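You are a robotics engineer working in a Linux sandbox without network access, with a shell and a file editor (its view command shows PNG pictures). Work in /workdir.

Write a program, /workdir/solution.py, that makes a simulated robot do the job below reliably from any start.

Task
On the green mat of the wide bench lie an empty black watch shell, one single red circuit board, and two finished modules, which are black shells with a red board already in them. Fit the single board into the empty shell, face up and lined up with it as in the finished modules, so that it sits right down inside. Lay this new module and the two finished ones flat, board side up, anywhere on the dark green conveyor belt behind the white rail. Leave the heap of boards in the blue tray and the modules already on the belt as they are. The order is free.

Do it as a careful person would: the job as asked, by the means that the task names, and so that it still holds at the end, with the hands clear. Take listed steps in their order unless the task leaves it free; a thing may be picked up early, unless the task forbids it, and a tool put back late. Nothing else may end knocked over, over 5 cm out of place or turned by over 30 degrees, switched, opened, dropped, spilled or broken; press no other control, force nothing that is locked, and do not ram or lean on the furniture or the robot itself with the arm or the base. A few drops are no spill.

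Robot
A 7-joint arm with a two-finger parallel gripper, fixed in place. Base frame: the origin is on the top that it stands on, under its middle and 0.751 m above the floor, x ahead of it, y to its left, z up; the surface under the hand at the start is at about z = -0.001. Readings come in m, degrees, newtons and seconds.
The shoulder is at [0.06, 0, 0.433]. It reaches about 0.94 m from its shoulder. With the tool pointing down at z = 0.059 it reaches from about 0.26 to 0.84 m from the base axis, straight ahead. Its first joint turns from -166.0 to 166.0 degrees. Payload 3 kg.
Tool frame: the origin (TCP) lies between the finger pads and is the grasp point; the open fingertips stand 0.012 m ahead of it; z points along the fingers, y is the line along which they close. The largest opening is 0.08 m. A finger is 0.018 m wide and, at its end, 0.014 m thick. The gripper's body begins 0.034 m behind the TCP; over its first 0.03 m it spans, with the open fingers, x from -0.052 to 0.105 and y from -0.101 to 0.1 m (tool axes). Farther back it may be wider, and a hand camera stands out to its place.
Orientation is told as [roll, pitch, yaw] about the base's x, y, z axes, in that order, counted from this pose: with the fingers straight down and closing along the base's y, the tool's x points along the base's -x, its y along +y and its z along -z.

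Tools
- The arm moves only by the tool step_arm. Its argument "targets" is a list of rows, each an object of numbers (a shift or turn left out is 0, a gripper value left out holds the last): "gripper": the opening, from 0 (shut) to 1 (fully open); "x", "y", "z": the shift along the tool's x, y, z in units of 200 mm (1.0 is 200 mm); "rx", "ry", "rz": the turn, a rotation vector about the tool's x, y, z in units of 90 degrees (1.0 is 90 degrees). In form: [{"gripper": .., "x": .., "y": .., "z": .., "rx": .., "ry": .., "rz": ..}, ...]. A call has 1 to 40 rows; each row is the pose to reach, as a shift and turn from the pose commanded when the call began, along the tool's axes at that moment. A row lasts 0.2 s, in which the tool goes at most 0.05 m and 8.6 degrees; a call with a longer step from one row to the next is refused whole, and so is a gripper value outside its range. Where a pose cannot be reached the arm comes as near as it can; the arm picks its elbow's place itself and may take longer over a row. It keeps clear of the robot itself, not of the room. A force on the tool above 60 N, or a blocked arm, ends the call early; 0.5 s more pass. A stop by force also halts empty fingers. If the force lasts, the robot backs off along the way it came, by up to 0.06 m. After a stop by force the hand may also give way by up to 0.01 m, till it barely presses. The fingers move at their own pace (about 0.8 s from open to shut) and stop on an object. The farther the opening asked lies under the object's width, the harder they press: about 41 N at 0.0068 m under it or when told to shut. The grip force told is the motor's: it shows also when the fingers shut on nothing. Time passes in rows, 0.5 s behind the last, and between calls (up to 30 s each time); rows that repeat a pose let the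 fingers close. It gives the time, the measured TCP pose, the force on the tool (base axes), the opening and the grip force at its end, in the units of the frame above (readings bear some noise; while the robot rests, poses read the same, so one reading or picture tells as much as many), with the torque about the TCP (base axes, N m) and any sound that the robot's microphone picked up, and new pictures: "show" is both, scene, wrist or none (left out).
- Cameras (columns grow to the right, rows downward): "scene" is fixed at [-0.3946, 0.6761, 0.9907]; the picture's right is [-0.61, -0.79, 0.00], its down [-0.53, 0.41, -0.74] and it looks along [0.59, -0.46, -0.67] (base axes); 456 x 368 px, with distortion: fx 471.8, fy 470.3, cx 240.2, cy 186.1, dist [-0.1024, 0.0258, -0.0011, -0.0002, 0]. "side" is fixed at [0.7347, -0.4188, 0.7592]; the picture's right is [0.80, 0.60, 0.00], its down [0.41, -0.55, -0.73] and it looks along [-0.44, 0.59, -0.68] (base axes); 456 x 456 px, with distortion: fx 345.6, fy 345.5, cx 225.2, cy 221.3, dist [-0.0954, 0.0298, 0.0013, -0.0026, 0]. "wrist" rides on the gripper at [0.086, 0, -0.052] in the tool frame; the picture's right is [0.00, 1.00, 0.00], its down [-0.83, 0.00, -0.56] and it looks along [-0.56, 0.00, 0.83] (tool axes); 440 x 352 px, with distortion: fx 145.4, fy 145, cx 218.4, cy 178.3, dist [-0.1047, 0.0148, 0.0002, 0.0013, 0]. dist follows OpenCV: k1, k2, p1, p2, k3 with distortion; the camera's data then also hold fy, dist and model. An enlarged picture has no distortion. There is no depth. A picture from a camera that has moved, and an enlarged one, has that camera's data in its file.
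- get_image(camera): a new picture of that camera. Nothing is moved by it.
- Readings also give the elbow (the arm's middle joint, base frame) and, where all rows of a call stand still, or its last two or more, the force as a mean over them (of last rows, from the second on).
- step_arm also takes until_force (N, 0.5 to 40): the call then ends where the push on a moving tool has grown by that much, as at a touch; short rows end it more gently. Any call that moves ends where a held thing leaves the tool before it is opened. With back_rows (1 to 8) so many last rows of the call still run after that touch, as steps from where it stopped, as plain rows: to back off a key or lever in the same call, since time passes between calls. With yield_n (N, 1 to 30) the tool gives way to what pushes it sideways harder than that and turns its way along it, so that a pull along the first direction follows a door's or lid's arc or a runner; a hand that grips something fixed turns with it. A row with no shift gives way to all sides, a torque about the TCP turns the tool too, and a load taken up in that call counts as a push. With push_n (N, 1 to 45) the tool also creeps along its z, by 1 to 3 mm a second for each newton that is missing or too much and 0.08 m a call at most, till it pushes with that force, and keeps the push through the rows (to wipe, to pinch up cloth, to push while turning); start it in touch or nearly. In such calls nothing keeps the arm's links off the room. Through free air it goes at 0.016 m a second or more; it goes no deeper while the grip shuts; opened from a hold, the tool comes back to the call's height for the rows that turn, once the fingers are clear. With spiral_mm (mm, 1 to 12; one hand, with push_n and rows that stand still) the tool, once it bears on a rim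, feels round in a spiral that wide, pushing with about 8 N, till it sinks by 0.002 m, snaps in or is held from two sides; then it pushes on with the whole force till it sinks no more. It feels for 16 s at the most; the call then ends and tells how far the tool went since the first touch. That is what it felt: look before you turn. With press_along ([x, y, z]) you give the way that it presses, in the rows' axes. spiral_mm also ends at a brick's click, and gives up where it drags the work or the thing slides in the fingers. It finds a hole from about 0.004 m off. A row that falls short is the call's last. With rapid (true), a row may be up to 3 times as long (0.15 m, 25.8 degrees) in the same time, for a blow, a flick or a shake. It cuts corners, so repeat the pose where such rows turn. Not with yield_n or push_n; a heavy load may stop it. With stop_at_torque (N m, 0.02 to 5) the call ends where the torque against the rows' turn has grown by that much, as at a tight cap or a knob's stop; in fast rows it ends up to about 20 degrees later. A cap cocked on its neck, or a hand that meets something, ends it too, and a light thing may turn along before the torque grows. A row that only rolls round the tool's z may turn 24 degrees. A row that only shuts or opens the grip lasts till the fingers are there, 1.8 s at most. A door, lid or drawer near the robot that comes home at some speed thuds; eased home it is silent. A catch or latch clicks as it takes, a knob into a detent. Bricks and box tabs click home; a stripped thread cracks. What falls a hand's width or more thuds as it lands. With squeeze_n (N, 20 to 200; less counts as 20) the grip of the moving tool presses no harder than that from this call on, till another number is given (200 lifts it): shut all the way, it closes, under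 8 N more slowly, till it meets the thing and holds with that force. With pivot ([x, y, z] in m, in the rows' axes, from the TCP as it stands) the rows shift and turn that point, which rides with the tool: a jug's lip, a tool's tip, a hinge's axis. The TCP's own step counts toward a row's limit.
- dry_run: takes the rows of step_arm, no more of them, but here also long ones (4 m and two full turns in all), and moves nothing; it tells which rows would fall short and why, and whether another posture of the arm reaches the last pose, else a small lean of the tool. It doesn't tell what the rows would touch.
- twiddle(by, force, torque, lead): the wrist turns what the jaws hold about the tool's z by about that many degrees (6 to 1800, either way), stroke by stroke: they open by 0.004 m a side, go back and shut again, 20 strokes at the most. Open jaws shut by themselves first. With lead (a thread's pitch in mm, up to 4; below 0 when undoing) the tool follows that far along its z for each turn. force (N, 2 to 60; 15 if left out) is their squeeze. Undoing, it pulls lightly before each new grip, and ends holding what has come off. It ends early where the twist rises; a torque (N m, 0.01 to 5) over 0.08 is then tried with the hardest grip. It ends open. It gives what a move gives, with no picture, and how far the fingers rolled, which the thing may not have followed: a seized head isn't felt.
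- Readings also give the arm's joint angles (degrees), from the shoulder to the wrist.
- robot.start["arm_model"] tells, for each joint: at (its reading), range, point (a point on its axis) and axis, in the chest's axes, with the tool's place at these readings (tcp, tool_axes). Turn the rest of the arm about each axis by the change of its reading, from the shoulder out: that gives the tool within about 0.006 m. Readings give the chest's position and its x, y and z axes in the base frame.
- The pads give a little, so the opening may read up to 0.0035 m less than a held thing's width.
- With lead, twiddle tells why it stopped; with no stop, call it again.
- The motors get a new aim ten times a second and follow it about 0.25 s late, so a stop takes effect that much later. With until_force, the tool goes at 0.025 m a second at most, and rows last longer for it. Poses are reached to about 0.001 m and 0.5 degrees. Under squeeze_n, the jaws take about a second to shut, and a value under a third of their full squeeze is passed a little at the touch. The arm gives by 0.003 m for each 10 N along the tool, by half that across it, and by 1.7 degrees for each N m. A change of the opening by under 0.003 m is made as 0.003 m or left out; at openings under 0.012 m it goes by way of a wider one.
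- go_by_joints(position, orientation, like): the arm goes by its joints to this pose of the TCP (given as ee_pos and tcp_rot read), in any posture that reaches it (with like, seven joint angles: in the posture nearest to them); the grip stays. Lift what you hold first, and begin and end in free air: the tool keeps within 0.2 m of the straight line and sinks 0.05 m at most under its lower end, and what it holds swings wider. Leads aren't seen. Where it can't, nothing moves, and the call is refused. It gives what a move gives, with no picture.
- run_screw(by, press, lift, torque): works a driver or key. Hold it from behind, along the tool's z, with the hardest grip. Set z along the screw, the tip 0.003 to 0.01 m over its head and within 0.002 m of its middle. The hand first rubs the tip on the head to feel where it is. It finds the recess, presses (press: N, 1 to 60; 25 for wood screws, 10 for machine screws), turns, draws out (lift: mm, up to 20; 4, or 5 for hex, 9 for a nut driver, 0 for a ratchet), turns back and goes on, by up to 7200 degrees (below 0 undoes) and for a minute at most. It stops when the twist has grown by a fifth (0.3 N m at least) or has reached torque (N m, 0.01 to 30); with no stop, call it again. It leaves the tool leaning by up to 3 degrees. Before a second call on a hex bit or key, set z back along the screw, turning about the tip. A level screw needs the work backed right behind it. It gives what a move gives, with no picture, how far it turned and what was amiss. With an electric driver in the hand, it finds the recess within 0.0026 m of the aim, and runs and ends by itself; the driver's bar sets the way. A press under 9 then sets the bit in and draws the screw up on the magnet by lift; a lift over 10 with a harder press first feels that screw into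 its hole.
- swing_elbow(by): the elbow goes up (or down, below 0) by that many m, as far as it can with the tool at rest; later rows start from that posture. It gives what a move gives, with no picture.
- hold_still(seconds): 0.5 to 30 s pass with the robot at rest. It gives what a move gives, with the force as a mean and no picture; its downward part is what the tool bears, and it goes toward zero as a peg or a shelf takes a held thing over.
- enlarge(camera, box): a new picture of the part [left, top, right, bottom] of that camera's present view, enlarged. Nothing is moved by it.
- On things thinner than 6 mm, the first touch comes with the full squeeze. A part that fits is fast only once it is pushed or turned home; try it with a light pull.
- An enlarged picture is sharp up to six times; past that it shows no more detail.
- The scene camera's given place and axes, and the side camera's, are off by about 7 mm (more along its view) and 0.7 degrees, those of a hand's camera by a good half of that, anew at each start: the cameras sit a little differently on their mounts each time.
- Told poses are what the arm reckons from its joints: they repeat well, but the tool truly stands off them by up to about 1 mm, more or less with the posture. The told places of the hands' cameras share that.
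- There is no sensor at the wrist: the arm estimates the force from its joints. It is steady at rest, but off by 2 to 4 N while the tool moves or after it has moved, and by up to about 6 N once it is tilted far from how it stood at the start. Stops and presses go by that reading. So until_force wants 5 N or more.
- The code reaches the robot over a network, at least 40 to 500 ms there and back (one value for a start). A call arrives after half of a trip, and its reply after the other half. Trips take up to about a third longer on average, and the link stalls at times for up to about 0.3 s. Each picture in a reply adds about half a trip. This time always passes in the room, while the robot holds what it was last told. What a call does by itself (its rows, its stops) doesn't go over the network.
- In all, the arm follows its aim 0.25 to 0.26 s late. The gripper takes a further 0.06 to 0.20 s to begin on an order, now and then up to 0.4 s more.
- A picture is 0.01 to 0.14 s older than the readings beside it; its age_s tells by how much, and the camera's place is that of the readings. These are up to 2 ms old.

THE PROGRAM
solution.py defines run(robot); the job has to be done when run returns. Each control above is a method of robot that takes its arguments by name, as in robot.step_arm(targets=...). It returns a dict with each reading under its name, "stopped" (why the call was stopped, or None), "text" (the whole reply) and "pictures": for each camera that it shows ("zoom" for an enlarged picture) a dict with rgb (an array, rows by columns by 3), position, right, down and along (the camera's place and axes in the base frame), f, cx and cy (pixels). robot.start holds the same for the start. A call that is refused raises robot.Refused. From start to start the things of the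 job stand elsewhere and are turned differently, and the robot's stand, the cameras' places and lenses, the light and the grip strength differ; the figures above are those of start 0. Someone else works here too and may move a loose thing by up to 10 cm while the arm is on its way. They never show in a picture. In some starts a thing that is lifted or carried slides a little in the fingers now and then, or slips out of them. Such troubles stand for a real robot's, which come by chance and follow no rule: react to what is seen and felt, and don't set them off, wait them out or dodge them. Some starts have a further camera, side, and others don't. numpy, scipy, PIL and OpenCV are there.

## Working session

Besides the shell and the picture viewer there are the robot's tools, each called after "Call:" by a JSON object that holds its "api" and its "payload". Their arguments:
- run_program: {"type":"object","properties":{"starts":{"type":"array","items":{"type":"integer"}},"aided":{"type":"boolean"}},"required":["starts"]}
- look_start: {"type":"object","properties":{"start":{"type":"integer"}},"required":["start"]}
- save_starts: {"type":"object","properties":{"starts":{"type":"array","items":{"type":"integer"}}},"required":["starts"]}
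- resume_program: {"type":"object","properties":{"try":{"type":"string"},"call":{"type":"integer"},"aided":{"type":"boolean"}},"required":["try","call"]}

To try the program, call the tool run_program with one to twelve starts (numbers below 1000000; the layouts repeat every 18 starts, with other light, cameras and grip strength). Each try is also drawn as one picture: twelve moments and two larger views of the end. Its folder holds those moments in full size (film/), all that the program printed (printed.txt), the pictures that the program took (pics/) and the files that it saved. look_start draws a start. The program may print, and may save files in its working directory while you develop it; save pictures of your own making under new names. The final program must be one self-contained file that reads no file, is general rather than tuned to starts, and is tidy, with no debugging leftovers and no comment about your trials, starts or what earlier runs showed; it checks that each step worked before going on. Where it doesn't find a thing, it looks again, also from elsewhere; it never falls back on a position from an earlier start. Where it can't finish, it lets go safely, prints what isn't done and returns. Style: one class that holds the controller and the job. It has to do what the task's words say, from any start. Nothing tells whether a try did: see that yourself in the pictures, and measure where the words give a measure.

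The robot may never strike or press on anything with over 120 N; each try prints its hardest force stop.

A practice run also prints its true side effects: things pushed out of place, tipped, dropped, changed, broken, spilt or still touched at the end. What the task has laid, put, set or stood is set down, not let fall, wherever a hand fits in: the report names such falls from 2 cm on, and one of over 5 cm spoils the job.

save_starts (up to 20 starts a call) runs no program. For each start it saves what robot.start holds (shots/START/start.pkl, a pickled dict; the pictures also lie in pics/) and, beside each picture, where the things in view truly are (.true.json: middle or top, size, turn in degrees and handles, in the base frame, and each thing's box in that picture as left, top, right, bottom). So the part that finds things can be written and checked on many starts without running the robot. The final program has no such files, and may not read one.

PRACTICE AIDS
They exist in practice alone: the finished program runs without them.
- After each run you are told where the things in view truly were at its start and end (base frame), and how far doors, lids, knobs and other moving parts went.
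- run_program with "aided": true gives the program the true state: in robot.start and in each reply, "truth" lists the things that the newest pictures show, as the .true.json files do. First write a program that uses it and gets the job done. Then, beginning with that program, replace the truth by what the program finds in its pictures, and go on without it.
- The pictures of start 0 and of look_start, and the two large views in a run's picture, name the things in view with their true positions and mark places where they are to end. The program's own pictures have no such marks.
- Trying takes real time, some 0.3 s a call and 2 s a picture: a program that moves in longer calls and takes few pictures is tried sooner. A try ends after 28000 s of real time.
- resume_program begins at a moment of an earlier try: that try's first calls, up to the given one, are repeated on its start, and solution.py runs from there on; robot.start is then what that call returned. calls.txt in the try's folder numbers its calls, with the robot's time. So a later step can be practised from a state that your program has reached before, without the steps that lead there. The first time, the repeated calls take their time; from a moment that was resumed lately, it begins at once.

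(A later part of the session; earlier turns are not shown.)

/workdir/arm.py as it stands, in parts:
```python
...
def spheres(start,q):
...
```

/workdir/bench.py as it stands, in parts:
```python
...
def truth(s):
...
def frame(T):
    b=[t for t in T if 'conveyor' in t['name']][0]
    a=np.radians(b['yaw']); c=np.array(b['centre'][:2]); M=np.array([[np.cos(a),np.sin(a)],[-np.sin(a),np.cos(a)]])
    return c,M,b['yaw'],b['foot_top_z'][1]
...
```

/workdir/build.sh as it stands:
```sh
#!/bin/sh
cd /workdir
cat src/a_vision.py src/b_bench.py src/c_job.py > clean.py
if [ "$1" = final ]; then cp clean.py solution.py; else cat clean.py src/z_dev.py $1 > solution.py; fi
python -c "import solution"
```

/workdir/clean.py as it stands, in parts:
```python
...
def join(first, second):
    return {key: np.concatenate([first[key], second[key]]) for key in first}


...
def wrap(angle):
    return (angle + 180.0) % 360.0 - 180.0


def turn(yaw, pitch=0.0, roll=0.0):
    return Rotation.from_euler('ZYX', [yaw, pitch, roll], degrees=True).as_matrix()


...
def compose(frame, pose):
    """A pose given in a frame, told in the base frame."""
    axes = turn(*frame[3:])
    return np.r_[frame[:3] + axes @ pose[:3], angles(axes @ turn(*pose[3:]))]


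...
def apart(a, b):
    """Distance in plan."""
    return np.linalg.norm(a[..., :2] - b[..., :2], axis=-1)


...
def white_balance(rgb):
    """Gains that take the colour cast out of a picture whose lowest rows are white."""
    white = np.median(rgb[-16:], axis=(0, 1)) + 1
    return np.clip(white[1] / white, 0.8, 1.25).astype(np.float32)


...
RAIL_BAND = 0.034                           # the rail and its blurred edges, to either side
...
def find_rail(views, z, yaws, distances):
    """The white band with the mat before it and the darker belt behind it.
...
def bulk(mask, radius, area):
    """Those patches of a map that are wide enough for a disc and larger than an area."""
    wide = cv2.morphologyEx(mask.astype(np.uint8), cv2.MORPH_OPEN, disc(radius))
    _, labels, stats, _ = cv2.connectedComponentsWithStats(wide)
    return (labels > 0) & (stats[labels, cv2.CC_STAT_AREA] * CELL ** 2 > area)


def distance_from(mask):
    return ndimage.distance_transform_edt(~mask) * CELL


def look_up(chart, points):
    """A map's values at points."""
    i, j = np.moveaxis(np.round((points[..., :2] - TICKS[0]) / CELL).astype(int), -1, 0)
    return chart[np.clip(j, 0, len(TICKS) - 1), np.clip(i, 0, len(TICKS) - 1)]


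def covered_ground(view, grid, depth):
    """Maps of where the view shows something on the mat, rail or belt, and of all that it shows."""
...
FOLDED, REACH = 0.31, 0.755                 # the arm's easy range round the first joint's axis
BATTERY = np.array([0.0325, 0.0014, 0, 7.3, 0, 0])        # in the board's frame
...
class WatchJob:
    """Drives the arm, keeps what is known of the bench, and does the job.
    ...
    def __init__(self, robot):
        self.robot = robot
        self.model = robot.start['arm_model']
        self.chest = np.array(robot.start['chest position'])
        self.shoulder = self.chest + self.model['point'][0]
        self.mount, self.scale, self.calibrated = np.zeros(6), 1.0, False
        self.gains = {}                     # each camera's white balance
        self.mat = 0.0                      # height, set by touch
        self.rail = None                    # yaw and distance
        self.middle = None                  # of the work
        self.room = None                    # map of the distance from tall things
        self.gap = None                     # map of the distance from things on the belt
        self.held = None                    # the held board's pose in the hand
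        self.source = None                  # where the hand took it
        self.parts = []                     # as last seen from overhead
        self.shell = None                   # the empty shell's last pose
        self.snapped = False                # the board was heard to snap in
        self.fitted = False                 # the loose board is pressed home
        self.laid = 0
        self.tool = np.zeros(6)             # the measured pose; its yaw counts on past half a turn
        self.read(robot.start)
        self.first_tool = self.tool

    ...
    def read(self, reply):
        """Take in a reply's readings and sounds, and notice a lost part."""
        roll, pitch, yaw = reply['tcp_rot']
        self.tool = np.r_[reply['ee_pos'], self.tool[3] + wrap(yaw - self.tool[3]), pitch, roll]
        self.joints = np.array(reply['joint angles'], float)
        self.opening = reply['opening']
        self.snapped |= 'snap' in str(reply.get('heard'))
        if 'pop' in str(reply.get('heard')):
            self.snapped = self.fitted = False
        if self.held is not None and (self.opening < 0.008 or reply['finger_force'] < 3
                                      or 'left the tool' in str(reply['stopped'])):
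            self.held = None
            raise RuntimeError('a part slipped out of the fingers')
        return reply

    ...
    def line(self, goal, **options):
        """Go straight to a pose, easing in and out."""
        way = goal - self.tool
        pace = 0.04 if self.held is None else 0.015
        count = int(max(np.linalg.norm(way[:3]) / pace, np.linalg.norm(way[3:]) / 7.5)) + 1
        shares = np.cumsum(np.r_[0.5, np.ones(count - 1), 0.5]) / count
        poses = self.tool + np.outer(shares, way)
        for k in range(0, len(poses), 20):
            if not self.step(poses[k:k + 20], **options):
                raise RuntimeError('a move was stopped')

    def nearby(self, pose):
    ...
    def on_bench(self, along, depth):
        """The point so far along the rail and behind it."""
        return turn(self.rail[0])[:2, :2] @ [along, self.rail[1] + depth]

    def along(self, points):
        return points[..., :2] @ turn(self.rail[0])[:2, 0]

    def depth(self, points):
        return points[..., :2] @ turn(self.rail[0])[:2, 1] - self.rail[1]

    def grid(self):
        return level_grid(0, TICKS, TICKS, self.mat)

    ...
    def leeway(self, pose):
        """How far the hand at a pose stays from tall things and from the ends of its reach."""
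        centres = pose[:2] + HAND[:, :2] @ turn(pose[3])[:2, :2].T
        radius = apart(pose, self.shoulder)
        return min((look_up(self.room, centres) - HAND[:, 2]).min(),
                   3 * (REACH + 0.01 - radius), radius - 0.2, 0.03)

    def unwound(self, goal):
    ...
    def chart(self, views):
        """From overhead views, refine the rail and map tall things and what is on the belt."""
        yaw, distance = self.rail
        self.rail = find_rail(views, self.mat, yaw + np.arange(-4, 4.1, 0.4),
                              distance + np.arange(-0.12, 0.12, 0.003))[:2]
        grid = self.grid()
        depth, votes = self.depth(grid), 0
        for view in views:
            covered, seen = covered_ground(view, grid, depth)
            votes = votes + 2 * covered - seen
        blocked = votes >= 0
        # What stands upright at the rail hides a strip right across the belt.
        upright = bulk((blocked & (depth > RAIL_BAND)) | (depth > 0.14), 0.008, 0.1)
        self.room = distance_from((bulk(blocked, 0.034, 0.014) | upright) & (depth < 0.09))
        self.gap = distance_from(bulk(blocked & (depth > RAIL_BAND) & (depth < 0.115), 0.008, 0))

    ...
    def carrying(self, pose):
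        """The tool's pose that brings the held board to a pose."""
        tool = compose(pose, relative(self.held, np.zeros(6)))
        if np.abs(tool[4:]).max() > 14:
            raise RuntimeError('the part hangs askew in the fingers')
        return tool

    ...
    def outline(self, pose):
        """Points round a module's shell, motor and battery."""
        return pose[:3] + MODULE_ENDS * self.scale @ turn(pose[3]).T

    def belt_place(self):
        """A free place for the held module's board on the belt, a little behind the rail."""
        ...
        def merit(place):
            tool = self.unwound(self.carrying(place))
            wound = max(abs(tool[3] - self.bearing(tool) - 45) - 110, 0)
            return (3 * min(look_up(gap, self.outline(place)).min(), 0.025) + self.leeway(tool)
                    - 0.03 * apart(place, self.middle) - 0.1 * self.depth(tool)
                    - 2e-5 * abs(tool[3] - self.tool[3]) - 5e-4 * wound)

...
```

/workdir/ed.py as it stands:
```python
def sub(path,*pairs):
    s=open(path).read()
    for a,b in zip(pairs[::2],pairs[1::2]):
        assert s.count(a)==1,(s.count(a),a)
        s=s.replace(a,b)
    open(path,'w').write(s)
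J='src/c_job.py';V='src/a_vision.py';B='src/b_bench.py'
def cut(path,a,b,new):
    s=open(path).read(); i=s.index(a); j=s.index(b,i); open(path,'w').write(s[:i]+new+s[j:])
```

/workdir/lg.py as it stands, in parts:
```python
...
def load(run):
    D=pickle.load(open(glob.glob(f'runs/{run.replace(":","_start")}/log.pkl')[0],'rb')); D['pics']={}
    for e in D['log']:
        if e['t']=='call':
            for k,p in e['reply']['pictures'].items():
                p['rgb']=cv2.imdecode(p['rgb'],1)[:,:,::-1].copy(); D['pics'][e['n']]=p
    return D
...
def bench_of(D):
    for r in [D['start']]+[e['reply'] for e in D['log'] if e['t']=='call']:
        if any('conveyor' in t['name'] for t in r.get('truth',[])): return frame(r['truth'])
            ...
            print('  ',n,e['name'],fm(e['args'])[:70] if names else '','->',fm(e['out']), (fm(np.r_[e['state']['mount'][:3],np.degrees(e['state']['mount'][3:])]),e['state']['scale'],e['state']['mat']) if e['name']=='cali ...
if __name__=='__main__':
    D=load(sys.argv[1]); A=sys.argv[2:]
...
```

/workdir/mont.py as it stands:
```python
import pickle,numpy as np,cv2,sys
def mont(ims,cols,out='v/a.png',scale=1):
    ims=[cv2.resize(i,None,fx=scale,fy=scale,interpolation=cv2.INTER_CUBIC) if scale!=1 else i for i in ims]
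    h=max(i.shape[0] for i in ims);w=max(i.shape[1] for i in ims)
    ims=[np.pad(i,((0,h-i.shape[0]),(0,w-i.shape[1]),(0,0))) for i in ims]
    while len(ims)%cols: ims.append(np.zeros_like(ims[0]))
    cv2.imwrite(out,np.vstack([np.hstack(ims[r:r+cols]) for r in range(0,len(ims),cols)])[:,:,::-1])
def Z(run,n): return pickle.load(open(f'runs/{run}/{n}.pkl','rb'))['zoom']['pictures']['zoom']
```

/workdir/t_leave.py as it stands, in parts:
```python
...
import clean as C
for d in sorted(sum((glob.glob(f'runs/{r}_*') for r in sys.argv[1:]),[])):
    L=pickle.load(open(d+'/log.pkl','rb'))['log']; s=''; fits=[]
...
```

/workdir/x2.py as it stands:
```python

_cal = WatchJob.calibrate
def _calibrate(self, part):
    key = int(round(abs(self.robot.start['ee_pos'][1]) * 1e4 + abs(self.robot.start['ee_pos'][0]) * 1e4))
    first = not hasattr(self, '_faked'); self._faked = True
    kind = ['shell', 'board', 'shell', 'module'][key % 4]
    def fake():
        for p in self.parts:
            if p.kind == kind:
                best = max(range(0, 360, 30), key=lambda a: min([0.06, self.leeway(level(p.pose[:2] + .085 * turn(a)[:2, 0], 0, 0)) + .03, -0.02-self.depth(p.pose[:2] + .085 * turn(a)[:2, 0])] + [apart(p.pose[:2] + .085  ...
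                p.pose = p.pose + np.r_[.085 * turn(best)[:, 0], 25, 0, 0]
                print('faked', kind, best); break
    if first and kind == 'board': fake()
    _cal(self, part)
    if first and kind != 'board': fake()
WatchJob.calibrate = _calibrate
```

View /workdir/v/a.png

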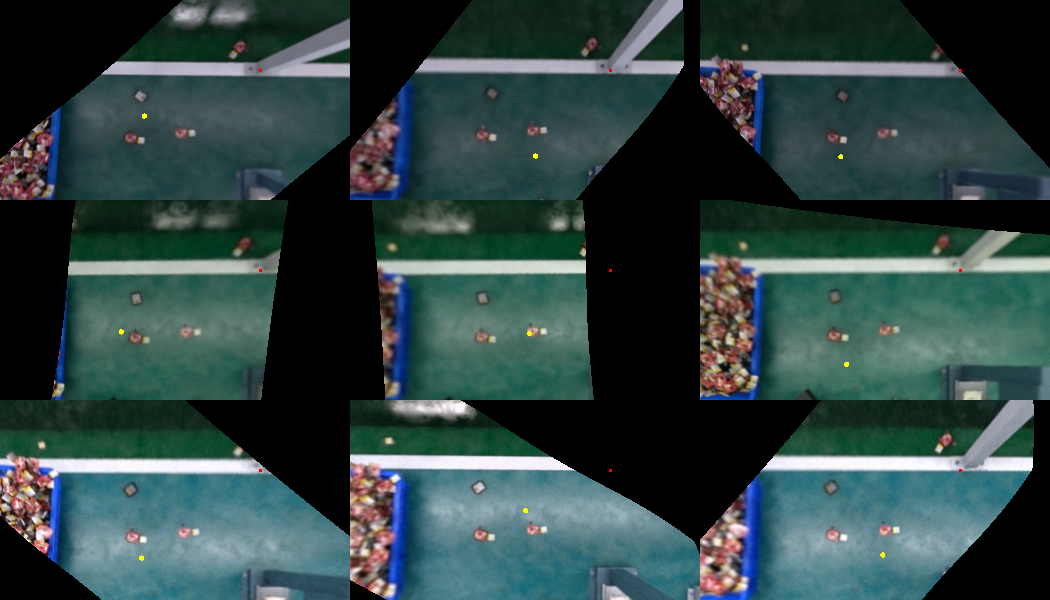

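```bash
cd /workdir && cat > t_foot2.py <<'EOF'
import pickle
from clean import *
R=pickle.load(open('charts.pkl','rb')); out=[]
for r in R:
    j=WatchJob(SimpleNamespace(start=r['start'])); j.rail=r['state']['rail']; j.gains=r['state'].get('gains',{}); j.tool=r['state']['tool']
    views=[j.view('wrist',p) for p in r['pics'][1:]]
    c,M,yaw,z=r['fr']; grid=j.grid(); depth,votes=j.depth(grid),0
    for view in views:
        covered,seen=covered_ground(view,grid,depth); votes=votes+2*covered-seen
    blocked=votes>=0
    strip=bulk((blocked&(depth>RAIL_BAND))|(depth>.14),.008,.1)
    uv=(grid[...,:2]-c)@M.T; row=[]
    for eye in (j.tool[:3],min((v['eye'] for v in views),key=j.depth)):
        stretch=(0.045-j.depth(eye))/(np.clip(depth,-0.01,.045)-j.depth(eye))
        up=look_up(strip,eye+(grid-eye)*stretch[...,None])&(depth>-.01)&(depth<.09)
        near=up&(uv[...,0]>-.15)
        k=uv[near][:,0].argmin(); row+=list(uv[near][k])
    left=up&(uv[...,0]<=-.15); row.append(uv[left][:,0].max())
    out.append(row); print(r['name'],np.round(row,3),end='; ')
print(); print(np.min(out,0),np.mean(out,0),np.max(out,0))
EOF
python t_foot2.py
```

```text
021:26 [ 0.234 -0.217  0.245 -0.217 -0.515]; Traceback (most recent call last):
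  File "/workdir/t_foot2.py", line 18, in <module>
    left=up&(uv[...,0]<=-.15); row.append(uv[left][:,0].max())
                                          ~~~~~~~~~~~~~~~~~^^
    return umr_maximum(a, axis, None, out, keepdims, initial, where)
ValueError: zero-size array to reduction operation maximum which has no identity
```

```bash
cd /workdir && sed -i 's/\[:,0\].max())/[:,0].max(initial=-2))/; s/print(r\[.name.\],np.round(row,3),end=.; .)/print(r["name"],np.round(row[::2],2),end="; ")/' t_foot2.py && python t_foot2.py
```

```text
021:26 [ 0.23  0.24 -0.51]; 021:32 [ 0.24  0.24 -2.  ]; 021:40 [ 0.25  0.26 -0.52]; 021:43 [ 0.25  0.25 -0.53]; 021:49 [ 0.23  0.26 -2.  ]; 021:50 [ 0.23  0.24 -2.  ]; 022:36 [ 0.25  0.26 -2.  ]; 022:38 [ 0.23  0.23 -2.  ]; 022:42 [ 0.23  0.24 -0.52]; 023:30 [ 0.22  0.22 -0.46]; 023:35 [ 0.24  0.24 -2.  ]; 023:58 [ 0.23  0.25 -0.53]; 023:59 [ 0.24  0.25 -2.  ]; 023:62 [ 0.23  0.24 -0.51]; 023:69 [ 0.23  0.24 -2.  ]; 023:70 [ 0.25  0.26 -2.  ]; 023:74 [ 0.24  0.25 -2.  ]; 028:13 [ 0.24  0.24 -2.  ]; 028:3 [ 0.23  0.25 -2.  ]; 028:35 [ 0.24  0.24 -2.  ]; 028:4 [ 0.23  0.25 -2.  ]; 028:59 [ 0.24  0.24 -2.  ]; 028:62 [ 0.23  0.24 -0.52]; 029:11 [ 0.24  0.26 -2.  ]; 029:13 [ 0.24  0.24 -2.  ]; 029:24 [ 0.24  0.24 -0.53]; 029:35 [ 0.24  0.24 -0.52]; 029:59 [ 0.24  0.25 -2.  ]; 029:70 [ 0.25  0.26 -2.  ]; 030:75 [ 0.24  0.24 -2.  ]; 030:76 [ 0.24  0.25 -0.52]; 030:77 [ 0.25  0.25 -2.  ]; 030:79 [ 0.23  0.24 -0.51]; 030:81 [ 0.23  0.25 -0.51]; 030:82 [ 0.24  0.24 -2.  ]; 030:83 [ 0.24  0.26 -2.  ]; 030:85 [ 0.24  0.25 -2.  ]; 031:77 [ 0.25  0.25 -2.  ]; 031:82 [ 0.23  0.23 -0.51]; 031:83 [ 0.24  0.26 -2.  ]; 031:85 [ 0.24  0.25 -2.  ]; 033:100 [ 0.23  0.23 -2.  ]; 033:105 [ 0.23  0.23 -2.  ]; 033:108 [ 0.24  0.26 -2.  ]; 033:110 [ 0.23  0.24 -2.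  ]; 041:100 [ 0.23  0.23 -2.  ]; 041:105 [ 0.23  0.23 -2.  ]; 041:108 [ 0.24  0.26 -2.  ]; 041:117 [ 0.24  0.26 -0.53]; 041:120 [ 0.23  0.23 -0.45]; 041:85 [ 0.24  0.25 -2.  ]; 042:1 [ 0.24  0.25 -2.  ]; 042:4 [ 0.24  0.25 -2.  ]; 042:5 [ 0.25  0.25 -2.  ]; 042:6 [ 0.24  0.24 -0.52]; 042:7 [ 0.23  0.23 -2.  ]; 042:8 [ 0.23  0.25 -0.52]; 
[ 0.22261307 -0.21928991  0.22261307 -0.21928991 -2.        ] [ 0.2363839  -0.20949541  0.24494935 -0.20950753 -1.53045066] [ 0.25447652 -0.20101043  0.26317602 -0.20087576 -0.45315254]
```

```bash
cd /workdir && python - <<'EOF'
from ed import *
sub(J,
'''        # What stands upright at the rail hides a strip right across the belt.
        upright = bulk((blocked & (depth > RAIL_BAND)) | (depth > 0.14), 0.008, 0.1)
        self.room = distance_from((bulk(blocked, 0.034, 0.014) | upright) & (depth < 0.09))
''',
'''        # A post on the rail hides a strip across the belt, which leads back to its foot.
        strips = bulk((blocked & (depth > RAIL_BAND)) | (depth > 0.14), 0.008, 0.1)
        eye = self.tool[:3]
        stretch = (0.045 - self.depth(eye)) / (np.clip(depth, 0.01, 0.045) - self.depth(eye))
        posts = look_up(strips, eye + (grid - eye) * stretch[..., None])
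        self.room = distance_from((bulk(blocked, 0.034, 0.014) | posts) & (depth < 0.09))
''',
'''        """How far the hand at a pose stays from tall things and from the ends of its reach."""
''',
'''        """How far a pose keeps the hand from tall things, past stops and the ends of its reach."""
''',
'''                   3 * (REACH + 0.01 - radius), radius - 0.2, 0.03)
''',
'''                   *(apart(pose, stop) - 0.04 for stop in self.stops),
                   3 * (REACH + 0.01 - radius), radius - 0.2, 0.03)
''',
'''                raise RuntimeError('a move was stopped')
''',
'''                self.stops.append(self.tool)
                raise RuntimeError('a move was stopped')
''',
'''        self.held = None                    # the held''',
'''        self.stops = []                     # where moves met something
        self.held = None                    # the held''',
'''            return (3 * min(look_up(gap, self.outline(place)).min(), 0.025) + self.leeway(tool)
''',
'''            entry = np.r_[self.on_bench(self.along(tool), -0.06), tool[2:]]
            return (3 * min(look_up(gap, self.outline(place)).min(), 0.025)
                    + min(map(self.leeway, np.linspace(entry, tool, 6)))
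''')
EOF
./build.sh; awk 'length>100' clean.py
cat > t_alloc.py <<'EOF'
import pickle,time,sys
import importlib; C=importlib.import_module(sys.argv[1]); globals().update({k:v for k,v in vars(C).items() if k[0]!='_'})
R=pickle.load(open('charts.pkl','rb')); out=[]
def hand_clear(tool,fr):
    c,M,yaw,z=fr
    pts=np.array([(x,y) for x in np.linspace(-.032,.032,3) for y in(-.102,.102)]+[(x,y) for x in(-.11,-.06,.052) for y in (-.035,.035)])
    w=(tool[:2]+pts@turn(tool[3])[:2,:2].T-c)@M.T
    return .279-w[:,0].max()
for r in R:
    if len(r['bp'])<3 or r['name']<'028': continue
    j=WatchJob(SimpleNamespace(start=r['start'])); j.rail=r['rail0']; j.gains=r['state'].get('gains',{}); j.tool=r['state']['tool']
    j.chart([j.view('wrist',p) for p in r['pics'][1:]]); c,M,yaw,z=r['fr']
    j.middle=np.mean([p['pose'][:2] for p in r['parts']],0); s=''
    for e in (r['bp'][0],r['bp'][1],r['bp'][-1]):
        st=e['state']; j.tool,j.held,j.mat,j.scale=st['tool'],st['held'],st['mat'],st['scale']; j.source=j.tool
        t=time.time(); p=j.belt_place(); t=time.time()-t; tool=j.carrying(p)
        row=[(M@(p[:2]-c))[0]*1000,wrap(p[3]-yaw),1000*look_up(j.gap,j.outline(p)).min(),1000*j.leeway(tool),1000*hand_clear(tool,r['fr']),1000*apart(tool,j.shoulder)]; out.append(row)
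        s+=' | u%4.0f t%4.0f g%3.0f l%3.0f post%4.0f r%3.0f'%tuple(row)
        for centre,radius in((p,.028),(compose(p,BATTERY),.014)): j.gap=np.clip(apart(j.grid(),centre)-radius,0,j.gap)
    print('%8s %3.0f'%(r['name'],1000*look_up(j.room,c+M.T@[.28,-.21])),s)
print(np.min(out,0).round(),np.max(out,0).round(),t)
EOF
python t_alloc.py clean; python t_alloc.py final_034 | tail -1
```

```text
  028:13   9  | u -53 t -90 g221 l 30 post 225 r715 | u  17 t -90 g 29 l 30 post 155 r679 | u 117 t 180 g 31 l 30 post  81 r665
   028:3   8  | u  -5 t 180 g178 l 30 post 203 r736 | u  95 t 180 g 28 l 30 post 103 r691 | u -95 t -90 g 22 l 30 post 267 r753
   028:4  20  | u  73 t   0 g 82 l 30 post 117 r684 | u -27 t   0 g 28 l 30 post 217 r661 | u-107 t-180 g 31 l 30 post 305 r661
  028:59   6  | u   1 t 178 g176 l 30 post 197 r734 | u 101 t 178 g 28 l 30 post  97 r684 | u -88 t -92 g 23 l 26 post 261 r756
  028:62   6  | u -15 t 180 g179 l 30 post 213 r644 | u  75 t  -0 g 44 l 30 post 116 r668 | u-105 t 180 g 25 l 30 post 303 r643
  029:11  11  | u -70 t -91 g248 l 30 post 242 r754 | u   0 t -91 g 27 l 30 post 173 r720 | u 100 t 179 g 31 l 30 post  97 r705
  029:13   9  | u -42 t -90 g210 l 30 post 216 r710 | u  28 t -90 g 27 l 30 post 145 r675 | u 127 t 180 g 29 l 30 post  72 r662
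  029:24   4  | u   3 t 179 g164 l 30 post 196 r751 | u 103 t 179 g 28 l 30 post  96 r698 | u -87 t -91 g 25 l-25 post 261 r773
  029:35  11  | u -11 t 179 g182 l 30 post 209 r752 | u  89 t 179 g 26 l 30 post 109 r705 | u-101 t -91 g 26 l-20 post 274 r772
  029:59   6  | u   1 t 178 g178 l 30 post 197 r735 | u  71 t -92 g 26 l 30 post 102 r669 | u -89 t -92 g 23 l 26 post 262 r756
  029:70  13  | u  59 t  -0 g 93 l 30 post 132 r674 | u -41 t  -0 g 30 l 30 post 232 r649 | u-121 t 180 g 32 l 30 post 320 r648
  030:75   4  | u   1 t 179 g164 l 30 post 197 r733 | u 101 t 179 g 28 l 30 post  97 r687 | u -99 t -91 g 30 l 26 post 272 r756
  030:76  13  | u  70 t   0 g 82 l 30 post 120 r676 | u -30 t   0 g 26 l 30 post 221 r654 | u-110 t-180 g 34 l 30 post 308 r656
  030:77  14  | u -19 t 179 g194 l 30 post 218 r749 | u  61 t -91 g 34 l 30 post 112 r677 | u 131 t -91 g 27 l 30 post  42 r648
  030:79  16  | u -17 t-180 g192 l 30 post 216 r748 | u  53 t -90 g 25 l 30 post 119 r683 | u 123 t  90 g 24 l 30 post  52 r695
  030:81   4  | u  -7 t 179 g180 l 30 post 205 r743 | u  93 t 179 g 26 l 30 post 105 r699 | u -96 t -91 g 23 l 15 post 269 r760
  030:82  12  | u   9 t 180 g165 l 30 post 189 r739 | u  89 t -90 g 35 l 30 post  84 r667 | u -81 t -90 g 23 l 14 post 254 r760
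  030:83   9  | u -63 t -91 g226 l 30 post 237 r749 | u  36 t 179 g 30 l 30 post 162 r729 | u 117 t -91 g 36 l 30 post  61 r693
  030:85  14  | u -58 t -90 g229 l 30 post 231 r720 | u  12 t -90 g 29 l 30 post 161 r685 | u 112 t-180 g 28 l 30 post  66 r663
  031:77  13  | u -19 t 179 g194 l 30 post 217 r749 | u  51 t -91 g 26 l 30 post 122 r682 | u 151 t 179 g 28 l 30 post  48 r668
  031:82   8  | u   9 t 180 g165 l 30 post 188 r736 | u  79 t -90 g 27 l 30 post  93 r669 | u -81 t -90 g 22 l 18 post 254 r759
  031:83   8  | u -73 t -91 g237 l 30 post 245 r752 | u  27 t 179 g 31 l 30 post 171 r731 | u 127 t 179 g 29 l 30 post  71 r690
  031:85  11  | u -36 t -90 g210 l 30 post 209 r709 | u-116 t -90 g 25 l 30 post 289 r753 | u  64 t 180 g 27 l 30 post 133 r689
 033:100  16  | u   3 t-180 g169 l 30 post 196 r745 | u  72 t -90 g 26 l 30 post 100 r677 | u 143 t  90 g 23 l 30 post  32 r687
 033:105  12  | u  -7 t -90 g176 l 30 post 180 r709 | u  63 t -90 g 29 l 30 post 109 r674 | u -87 t -90 g 23 l 29 post 260 r755
 033:108  14  | u -24 t-179 g201 l 30 post 223 r647 | u  56 t   1 g 33 l 30 post 134 r670 | u-114 t-179 g 26 l 30 post 312 r643
 033:110   9  | u -24 t 180 g198 l 30 post 222 r748 | u  46 t -90 g 25 l 30 post 126 r680 | u 146 t 180 g 27 l 30 post  53 r667
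 041:100  16  | u   3 t-180 g169 l 30 post 196 r745 | u  73 t -90 g 25 l 30 post 100 r678 | u -87 t -90 g 25 l -2 post 260 r766
 041:105  12  | u  -7 t -90 g176 l 30 post 179 r708 | u  63 t -90 g 28 l 30 post 109 r673 | u -87 t -90 g 24 l 30 post 259 r755
 041:108  14  | u -20 t 180 g195 l 30 post 218 r649 | u  60 t  -0 g 34 l 30 post 131 r671 | u-110 t 180 g 27 l 30 post 308 r646
 041:117   8  | u -11 t 180 g184 l 30 post 209 r748 | u  89 t 180 g 26 l 30 post 109 r704 | u-101 t -90 g 23 l  4 post 273 r764
 041:120   8  | u  -9 t 179 g184 l 30 post 207 r691 | u-129 t  -1 g 33 l 30 post 320 r660 | u  91 t 179 g 26 l 30 post 109 r743
  041:85  14  | u -48 t -90 g221 l 30 post 220 r715 | u  22 t -90 g 27 l 30 post 151 r681 | u 122 t-180 g 29 l 30 post  75 r666
   042:1   9  | u  -5 t-180 g181 l 30 post 204 r659 | u  85 t   0 g 43 l 30 post 107 r681 | u -95 t-180 g 27 l 30 post 293 r658
   042:4  17  | u  73 t   0 g 82 l 30 post 117 r680 | u -27 t   0 g 28 l 30 post 218 r657 | u-107 t-180 g 34 l 30 post 306 r658
   042:5  11  | u -11 t 179 g190 l 30 post 208 r744 | u  60 t -91 g 26 l 30 post 114 r678 | u 130 t -91 g 28 l 30 post  43 r647
   042:6  16  | u  16 t 179 g168 l 30 post 182 r754 | u 116 t 179 g 28 l 30 post  83 r704 | u -64 t -91 g 17 l -8 post 238 r768
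   042:7   8  | u -22 t-180 g188 l 30 post 220 r747 | u  78 t-180 g 28 l 30 post 120 r697 | u-102 t -90 g 17 l 12 post 274 r761
   042:8   9  | u -12 t 180 g185 l 30 post 210 r649 | u  68 t  -0 g 32 l 30 post 122 r670 | u-102 t 180 g 26 l 30 post 300 r646
[-129. -180.   17.  -25.   32.  643.] [151. 180. 248.  30. 320. 773.] 0.14769983291625977
[-229. -180.   13.   15.   -2.  625.] [176. 180. 248.  30. 419. 760.] 0.06432461738586426
```

```bash
cd /workdir && python - <<'EOF'
from ed import *
sub(J,'self.outline(place)).min(), 0.025)','self.outline(place)).min(), 0.02)','- 0.1 * self.depth(tool)','- 0.3 * self.depth(tool)')
EOF
./build.sh; python t_alloc.py clean
```

```text
  028:13   9  | u -53 t -90 g221 l 30 post 225 r715 | u  17 t -90 g 29 l 30 post 155 r679 | u  87 t -90 g 26 l 30 post  86 r649
   028:3   8  | u -55 t -90 g227 l 30 post 227 r732 | u  15 t -90 g 28 l 30 post 157 r697 | u 105 t 180 g 20 l 30 post  94 r687
   028:4  20  | u  73 t   0 g 82 l 30 post 117 r684 | u -27 t   0 g 28 l 30 post 217 r661 | u -97 t-180 g 22 l 30 post 295 r661
  028:59   6  | u  -8 t -92 g184 l 30 post 181 r709 | u -88 t -92 g 24 l 28 post 261 r756 | u  62 t -92 g 29 l 30 post 111 r674
  028:62   6  | u -15 t 180 g179 l 30 post 213 r644 | u  75 t  -0 g 44 l 30 post 116 r668 | u-105 t 180 g 25 l 30 post 303 r643
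  029:11  11  | u -70 t -91 g248 l 30 post 242 r754 | u   0 t -91 g 27 l 30 post 173 r720 | u  90 t 179 g 20 l 30 post 107 r709
  029:13   9  | u -42 t -90 g210 l 30 post 216 r710 | u  28 t -90 g 27 l 30 post 145 r675 | u-122 t -90 g 24 l 29 post 295 r755
  029:24   4  | u  -7 t -91 g175 l 30 post 180 r725 | u  63 t -91 g 29 l 30 post 110 r688 | u 123 t -91 g 20 l 30 post  51 r661
  029:35  11  | u -51 t -91 g219 l 30 post 224 r743 | u  19 t -91 g 27 l 30 post 154 r708 | u 119 t 179 g 29 l 30 post  78 r693
  029:59   6  | u  -9 t -92 g185 l 30 post 182 r710 | u  61 t -92 g 29 l 30 post 112 r674 | u -89 t -92 g 23 l 26 post 262 r756
  029:70  13  | u  59 t  -0 g 93 l 30 post 132 r674 | u -41 t  -0 g 30 l 30 post 232 r649 | u-111 t 180 g 21 l 30 post 310 r647
  030:75   4  | u -59 t -91 g225 l 30 post 232 r734 | u  11 t -91 g 27 l 30 post 162 r699 | u 111 t 179 g 28 l 30 post  89 r684
  030:76  13  | u  70 t   0 g 82 l 30 post 120 r676 | u -30 t   0 g 26 l 30 post 221 r654 | u-100 t-180 g 23 l 30 post 298 r655
  030:77  14  | u -19 t -91 g193 l 30 post 191 r717 | u  51 t -91 g 27 l 30 post 122 r682 | u 121 t -91 g 28 l 30 post  52 r651
  030:79  16  | u -27 t -90 g203 l 30 post 199 r721 | u  43 t -90 g 28 l 30 post 129 r687 | u 143 t-180 g 30 l 30 post  54 r674
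  030:81   4  | u -76 t -91 g246 l 30 post 249 r749 | u  -6 t -91 g 27 l 30 post 179 r713 | u  93 t 179 g 27 l 30 post 104 r699
  030:82  12  | u   9 t -90 g166 l 30 post 164 r707 | u -71 t -90 g 26 l 30 post 244 r754 | u  79 t -90 g 27 l 30 post  94 r672
  030:83   9  | u -63 t -91 g226 l 30 post 237 r749 | u   7 t -91 g 29 l 30 post 166 r714 | u  76 t  -1 g 22 l 30 post  82 r686
  030:85  14  | u -58 t -90 g229 l 30 post 231 r720 | u  12 t -90 g 29 l 30 post 161 r685 | u 112 t-180 g 28 l 30 post  66 r663
  031:77  13  | u -19 t -91 g193 l 30 post 192 r718 | u  51 t -91 g 28 l 30 post 122 r682 | u 151 t 179 g 28 l 30 post  48 r668
  031:82   8  | u   9 t -90 g166 l 30 post 163 r705 | u -71 t -90 g 26 l 30 post 243 r752 | u  79 t -90 g 30 l 30 post  94 r670
  031:83   8  | u -73 t -91 g237 l 30 post 245 r752 | u  27 t 179 g 31 l 30 post 171 r731 | u 127 t 179 g 29 l 30 post  71 r690
  031:85  11  | u -36 t -90 g210 l 30 post 209 r709 | u-116 t -90 g 25 l 30 post 289 r753 | u  54 t 180 g 22 l 30 post 143 r694
 033:100  16  | u   2 t -90 g168 l 30 post 170 r713 | u  72 t -90 g 29 l 30 post 100 r677 | u -78 t -90 g 23 l 16 post 250 r760
 033:105  12  | u  -7 t -90 g176 l 30 post 180 r709 | u -87 t -90 g 23 l 30 post 259 r755 | u  63 t -90 g 29 l 30 post 110 r674
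 033:108  14  | u  46 t   1 g108 l 30 post 144 r667 | u 136 t   1 g 20 l 30 post  54 r700 | u -54 t   1 g 28 l 30 post 244 r643
 033:110   9  | u -34 t -90 g203 l 30 post 206 r721 | u  36 t -90 g 29 l 30 post 136 r685 | u 136 t 180 g 31 l 30 post  63 r670
 041:100  16  | u   3 t -90 g168 l 30 post 170 r713 | u  73 t -90 g 29 l 30 post 100 r678 | u -67 t -90 g 16 l 30 post 240 r753
 041:105  12  | u  -7 t -90 g176 l 30 post 179 r708 | u -87 t -90 g 24 l 30 post 259 r754 | u  93 t-180 g 30 l 30 post 104 r688
 041:108  14  | u  60 t  -0 g 91 l 30 post 131 r671 | u -30 t  -0 g 20 l 30 post 221 r648 | u-100 t 180 g 24 l 30 post 298 r646
 041:117   8  | u -81 t -90 g249 l 30 post 253 r753 | u -11 t -90 g 26 l 30 post 183 r718 | u  89 t 180 g 27 l 30 post 110 r704
 041:120   8  | u  -9 t  -1 g160 l 30 post 200 r717 | u-109 t  -1 g 29 l 30 post 300 r668 | u 101 t 179 g 22 l 30 post  99 r749
  041:85  14  | u -48 t -90 g221 l 30 post 220 r715 | u  22 t -90 g 27 l 30 post 151 r681 | u 122 t-180 g 29 l 30 post  75 r666
   042:1   9  | u  85 t   0 g 65 l 30 post 105 r682 | u -15 t   0 g 25 l 30 post 207 r657 | u -85 t-180 g 22 l 30 post 283 r658
   042:4  17  | u  73 t   0 g 82 l 30 post 117 r680 | u -27 t   0 g 28 l 30 post 218 r657 | u -97 t-180 g 23 l 30 post 296 r658
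   042:5  11  | u -10 t -91 g188 l 30 post 184 r714 | u  60 t -91 g 28 l 30 post 114 r678 | u 149 t 179 g 19 l 30 post  50 r668
   042:6  16  | u -14 t -91 g194 l 30 post 188 r740 | u  56 t -91 g 29 l 30 post 117 r703 | u 146 t 179 g 21 l 30 post  53 r691
   042:7   8  | u -32 t -90 g195 l 30 post 204 r722 | u  38 t -90 g 28 l 30 post 134 r686 | u 128 t-180 g 21 l 30 post  70 r675
   042:8   9  | u -12 t 180 g185 l 30 post 210 r649 | u  68 t  -0 g 32 l 30 post 122 r670 | u-102 t 180 g 26 l 30 post 300 r646
[-122. -180.   16.   16.   48.  643.] [151. 180. 249.  30. 310. 760.] 0.12894678115844727
```

```bash
cd /workdir && cat > t_things.py <<'EOF'
from bench import *
import collections
A=collections.defaultdict(list)
for s in range(0,75):
    T=truth(s); c,M,yaw,z=frame(T)
    for t in T:
        if 'size' in t and 'centre' in t and 'foot_top_z' in t and not any(w in t['name'] for w in('board','module','shell')):
            A[t['name']].append([*(M@(np.array(t['centre'][:2])-c)),*(np.array(t['foot_top_z'])-z-.004),*t['size'][:2],(t.get('yaw',0)-yaw+180)%360-180])
for k,v in A.items(): print('%-28s'%k,len(v),np.median(v,0).round(3).tolist(),np.std(v,0)[:2].round(3))
EOF
python t_things.py
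```

```text
green conveyor belt          75 [0.0, 0.0, -0.074, -0.004, 3.6, 0.353, 0.0] [0. 0.]
light blue tray              8 [-0.149, -0.119, 0.402, 0.445, 0.23, 0.176, -12.0] [0.001 0.001]
black phone                  24 [0.233, -0.103, 0.402, 0.411, 0.071, 0.15, -4.0] [0.001 0.001]
black hard case              17 [0.352, -0.11, 0.402, 0.412, 0.077, 0.053, -35.0] [0.001 0.001]
black door fob               15 [0.362, -0.106, 0.421, 0.429, 0.048, 0.028, -25.0] [0.001 0.003]
small light blue tray        2 [-0.149, -0.1, 0.406, 0.454, 0.176, 0.112, -10.0] [0. 0.]
yellow jar lid               2 [0.241, -0.013, 0.402, 0.46, 0.06, 0.059, 8.0] [0.    0.001]
empty water bottle           2 [0.437, -0.001, 0.402, 0.625, 0.061, 0.061, -60.0] [0.    0.002]
```

```bash
cd /workdir && python - <<'EOF'
from bench import *
import collections
A=collections.defaultdict(list)
for s in range(0,75):
    T=truth(s); c,M,yaw,z=frame(T)
    for t in T:
        p=t.get('centre',t.get('top'))
        A[t['name']].append([*(M@(np.array(p[:2])-c)),p[2]-z-.004])
for k,v in A.items():
    if 'heap' in k or 'press' in k or 'test' in k or 'shell' in k or 'watch module' in k: print('%-28s'%k,len(v),np.min(v,0).round(3),np.max(v,0).round(3))
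EOF
cat > t_hand.py <<'EOF'
from lg import *
import clean as C
from multiprocessing import Pool
BOX=dict(arm.BOX,tray=([-.7,-.6,0],[-.295,-.22,.1]),pbase=([.21,-.72,0],[.38,-.50,.03]))
H=np.array([(x,y,z) for x in(-.033,.033) for y in(-.102,-.05,0,.05,.102) for z in(.034,.1)]+[(x,y,z) for x in(-.115,-.08,.052) for y in(-.04,0,.04) for z in(.04,.09)]+[(0,y,-.012) for y in(-.03,.03)])
def one(d):
    D=pickle.load(open(d+'/log.pkl','rb')); fr=bench_of(D)
    if not fr: return ''
    c,M,yaw,z=fr; best={}; prev=D['start']
    for e in D['log']:
        if e['t']!='call' or 'ee_pos' not in e['reply']: continue
        r=e['reply']; a=np.r_[prev['ee_pos'],prev['tcp_rot'][::-1]]; b=np.r_[r['ee_pos'],r['tcp_rot'][::-1]]; b[3]=a[3]+C.wrap(b[3]-a[3])
        n=int(max(np.linalg.norm((b-a)[:3])/.02,abs(b[3]-a[3])/10))+1
        for s in np.linspace(0,1,n+1)[1:]:
            p=a+s*(b-a); S=[(w,0,'hand') for w in p[:3]+H@C.turn(*p[3:]).T]
            if n>1 or True: S+=arm.spheres(D['start'],np.array(prev['joint angles'])*(1-s)+s*np.array(r['joint angles']))
            P=np.array([x[0] for x in S]); Rr=np.array([x[1] for x in S]); B=np.c_[(P[:,:2]-c)@M.T,P[:,2]-z-.004]
            for k,(lo,hi) in BOX.items():
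                dist=np.linalg.norm(B-np.clip(B,lo,hi),axis=1)-Rr; i=dist.argmin()
                if dist[i]<best.get(k,(9,))[0]: best[k]=(dist[i],S[i][2],e['n'])
        prev=r
    return '%8s '%d[5:].replace('_start',':')+' '.join('%s %3.0f %s@%d |'%(k,v[0]*1000,v[1],v[2]) for k,v in best.items() if v[0]<.04)
if __name__=='__main__':
    for s in Pool(2).map(one,sorted(sum((glob.glob(f'runs/{r}_*') for r in sys.argv[1:]),[]))): print(s)
EOF
python t_hand.py 033 041 042 030
```

```text
work shell                   75 [-0.13  -0.293  0.003] [-0.04  -0.235  0.004]
black watch shell            75 [-0.13  -0.293  0.004] [-0.04  -0.235  0.005]
wet-glued watch module       75 [-0.107 -0.411  0.004] [-0.099 -0.409  0.005]
cured watch module           75 [ 0.084 -0.626  0.004] [ 0.095 -0.623  0.005]
black watch module           119 [-0.017 -0.146  0.   ] [ 0.227 -0.085  0.425]
heaped red circuit board     293 [-0.46  -0.553  0.049] [-0.313 -0.242  0.093]
press lever                  34 [ 0.322 -0.562  0.261] [ 0.329 -0.557  0.262]
ram of the press             31 [ 0.286 -0.599  0.155] [ 0.293 -0.595  0.156]
slide table of the press     8 [ 0.287 -0.61   0.022] [ 0.292 -0.608  0.023]
probe clamp of the tester    4 [ 0.572 -0.571  0.135] [ 0.575 -0.567  0.135]
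module tester plug           3 [ 0.668 -0.377  0.055] [ 0.67  -0.371  0.055]
module tester cord           1 [ 0.658 -0.458  0.008] [ 0.658 -0.458  0.008]
  030:75 shelf  38 j7@142 |
  030:76 shelf  36 plate@142 | press  26 hand@2 | lever   0 hand@2 | pbase  23 hand@157 |
  030:77 shelf  31 fore@185 | press   5 j6@148 | lever  31 hand@2 | post  34 hand@2 |
  030:79 shelf  39 fore@102 | press  18 j6@144 | lever  33 hand@2 | post  38 hand@191 | pbase  22 hand@155 |
  030:81 shelf  39 j7@146 |
  030:82 shelf  38 j7@134 | press  -9 j6@144 | post  15 hand@186 |
  030:83 shelf  39 fore@158 | press   1 j6@171 | tray  40 hand@94 |
  030:85 shelf  38 j7@180 | press  -6 j6@136 |
 033:100 shelf  19 fore@194 | post  24 hand@190 |
 033:105 shelf  21 fore@183 | post  30 hand@180 |
 033:108 shelf  29 fore@286 | press  20 hand@2 | pbase  27 hand@187 |
 033:110 shelf  36 fore@182 |
 041:100 shelf  19 fore@202 | post  24 hand@198 |
 041:105 shelf  22 fore@195 |
 041:108 shelf  28 fore@180 | press  20 hand@2 | pbase  26 hand@169 |
 041:117 shelf  38 j7@114 | press  36 j6@178 | post  11 hand@192 |
 041:120 shelf  34 plate@140 | tray   5 hand@171 | pbase  32 hand@154 |
  041:85 shelf  37 fore@181 |
   042:1 shelf  36 plate@166 | pbase  27 hand@180 |
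   042:4 shelf   5 hand@2 | tray  33 hand@68 | pbase  22 hand@179 |
   042:5 shelf  25 plate@194 | post  33 hand@186 |
   042:6 shelf  29 fore@162 | press  17 j6@475 | post   0 hand@214 |
   042:7 shelf  38 fore@156 | post  24 hand@216 | tray  39 hand@76 | pbase  22 hand@179 |
   042:8 shelf  34 fore@185 | pbase  31 hand@173 |
```

```bash
cd /workdir && cat > t_first.py <<'EOF'
from t_hand import *
from bench import truth
import collections
A=collections.defaultdict(list)
for s in range(75):
    st=pickle.load(open(f'shots/{s}/start.pkl','rb')); c,M,yaw,z=frame(truth(s))
    p=np.r_[M@(np.array(st['ee_pos'][:2])-c),st['ee_pos'][2]-z-.004]; q=p.copy(); q[1]=min(p[1],-.39); r=q.copy(); r[2]=.4
    o=np.array([.05,-.41,.4])
    Hh=H@C.turn(st['tcp_rot'][2]-yaw).T; res=[]
    for seg in (np.array([p]),np.linspace(p,q,20),np.linspace(q,r,20)):
        B=(seg[:,None]+Hh).reshape(-1,3)
        res.append(min((round(1000*np.linalg.norm(B-np.clip(B,lo,hi),axis=1).min()),k) for k,(lo,hi) in BOX.items()))
    base=M@-c
    A[tuple((base*20).round())].append((s,p.round(3).tolist(),round(C.wrap(st['tcp_rot'][2]-yaw)),res))
for k,v in A.items():
    print(np.array(k)/20,len(v))
    for x in sorted(v,key=lambda x:min(x[3]))[:3]:
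        if min(x[3])[0]<45: print('    ',x)
EOF
python t_first.py; python lg.py 030:76 1 4;  python lg.py 042:4 1 4
```

```text
[-0.15 -0.8 ] 17
     (34, [0.23, -0.493, 0.258], 40, [(0, 'lever'), (0, 'lever'), (0, 'lever')])
     (18, [0.01, -0.298, 0.285], 50, [(0, 'shelf'), (0, 'shelf'), (89, 'shelf')])
     (4, [-0.206, -0.287, 0.31], 39, [(5, 'shelf'), (5, 'shelf'), (80, 'shelf')])
[-0.15 -0.85] 5
     (73, [0.266, -0.43, 0.222], 47, [(6, 'press'), (6, 'press'), (6, 'press')])
     (19, [0.372, -0.38, 0.239], 47, [(34, 'press'), (30, 'press'), (30, 'press')])
     (37, [-0.174, -0.345, 0.289], 47, [(41, 'shelf'), (41, 'shelf'), (86, 'shelf')])
[ 0.4 -0.8] 33
     (41, [0.263, -0.308, 0.22], 136, [(2, 'post'), (2, 'post'), (15, 'press')])
     (3, [0.31, -0.323, 0.307], 140, [(14, 'shelf'), (14, 'shelf'), (52, 'lever')])
     (74, [0.419, -0.299, 0.32], 136, [(15, 'shelf'), (15, 'shelf'), (58, 'lever')])
[ 0.35 -0.8 ] 12
     (11, [0.306, -0.298, 0.277], 131, [(0, 'shelf'), (0, 'shelf'), (34, 'lever')])
     (47, [0.234, -0.31, 0.278], 131, [(8, 'post'), (8, 'post'), (48, 'lever')])
     (25, [0.297, -0.331, 0.275], 91, [(69, 'post'), (31, 'lever'), (31, 'lever')])
[-0.4 -0.8] 4
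     (30, [-0.432, -0.231, 0.247], 83, [(23, 'shelf'), (23, 'shelf'), (124, 'shelf')])
[ 0.35 -0.85] 4
     (53, [0.276, -0.333, 0.303], 93, [(69, 'post'), (32, 'lever'), (32, 'lever')])
     (35, [0.429, -0.274, 0.25], 93, [(32, 'shelf'), (32, 'shelf'), (62, 'lever')])
2 t3 step find_bench  [498.3 -29.6 400.1|0.0 0.0 0.0] o80.0 F [ 1 -1  0] q357 [-38 -15   8]   
3 t5 step survey/overhead  [501.5 125.2 399.8|15.5 -0.1 -0.1] o80.0 F [0 0 0] q357 [-30  -9   8]   
2 t2 step find_bench  [219.2 375.3 308.6|0.0 -0.1 0.1] o80.0 F [ 0  2 -1] q357 [ 2  1 66]   
3 t4 step find_bench  [219.8 375.3 400.4|0.0 0.0 0.0] o80.0 F [0 1 0] q357 [ 3  1 66]   
4 t6 step survey/overhead  [214.0 354.3 400.0|66.8 0.0 0.2] o80.0 F [-1  1 -1] q357 [-9 -5  4]   
```

```bash
cd /workdir && cat > t_first2.py <<'EOF'
from t_hand import *
from bench import truth
from types import SimpleNamespace
P=[];F=[];E=[]
for s in range(75):
    st=pickle.load(open(f'shots/{s}/start.pkl','rb')); fr=c,M,yaw,z=frame(truth(s)); P.append(st['ee_pos']); F.append(fr)
    j=C.WatchJob(SimpleNamespace(start=st)); j.gains={'wrist':C.white_balance(st['pictures']['wrist']['rgb'])}
    *j.rail,l=C.find_rail([j.view(*i) for i in st['pictures'].items()],0,np.arange(-180,180,1.5),np.arange(.2,1.2,.006))
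    E.append([j.depth(c+M.T@[u,-.2]) for u in(-.2,.3)])
pickle.dump((P,F,E),open('first.pkl','wb'))
print(np.min(P,0),np.max(P,0),np.min(E,0),np.mean(E,0),np.max(E,0))
EOF
python t_first2.py
```

```text
[ 0.0348 -0.4315  0.2111] [0.669  0.5322 0.323 ] [-0.01851711 -0.01720526] [-0.00043181 -0.00043177] [0.01535922 0.02142606]
```

```bash
cd /workdir && python tr.py 042:6 | grep -n -B1 -A1 'out of reach'; python lg.py 042:6 425 440 | tail -14; ./build.sh x2.py
```

```text
14-389 a move was stopped 383:fB0.86 383:sS0.72 383:fS0.86 383:fS0.86
15:437 a pose is out of reach 428:fS0.84 433:sB0.48 433:fB0.85 433:fB0.85
16-479 deliver/travel 13 stopped in row 7: the force on the tool passed its
429 t637 step deliver/travel  [212.0 347.9 38.1|-71.5 0.2 -0.2] o16.0 F [-2 -2  0] q357 [ 32 104  33]   
430 t642 step deliver/travel  [372.4 274.0 39.4|72.6 0.1 -0.3] o16.0 F [ 0 -2  0] q357 [  31  116 -151]   
431 t644 step deliver/travel  [424.4 249.5 37.1|121.6 0.2 -0.7] o16.0 F [-1 -1 -1] q357 [  36  114 -209]   
432 t645 step deliver/travel  [427.1 249.1 36.6|122.4 0.2 -1.0] o16.0 F [-2  0 -1] q357 [  36  114 -210]   
   433 board_at  -> [442.1 220.6 27.8|115.3 0.1 -2.1] 
434 t646 step work/deliver  [429.3 248.5 36.8|123.4 0.2 -1.6] o16.0 F [-1 -1 -2] q357 [  36  112 -209]   
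435 t647 step work/deliver  [431.8 247.4 35.4|123.8 0.2 -1.6] o16.0 F [-2 -1 -1] q357 [  36  111 -210]   
436 t647 step work/deliver  [433.7 248.4 35.1|124.7 0.7 -2.4] o16.0 F [-2  0  0] q357 [  37  108 -207]   
437 t648 step work/deliver  [435.9 247.1 35.2|125.6 0.7 -2.4] o16.0 F [-2  0  0] q357 [  38  108 -209]   
   437 deliver  -> raised a pose is out of reach 
   437 work  -> raised a pose is out of reach 
438 t649 step travel/rise  [435.8 247.1 37.5|125.6 0.8 -2.4] o16.0 F [-1 -1 -1] q357 [  38  108 -209]   
439 t650 step let_go/travel  [436.9 247.7 37.2|125.6 0.8 -2.8] o16.0 F [-1 -2 -1] q357 [  37  107 -208]   
440 t655 step let_go/travel  [274.5 319.8 38.7|-16.9 0.3 -0.8] o16.0 F [-1  0 -1] q357 [ 15 144 -70]   
```

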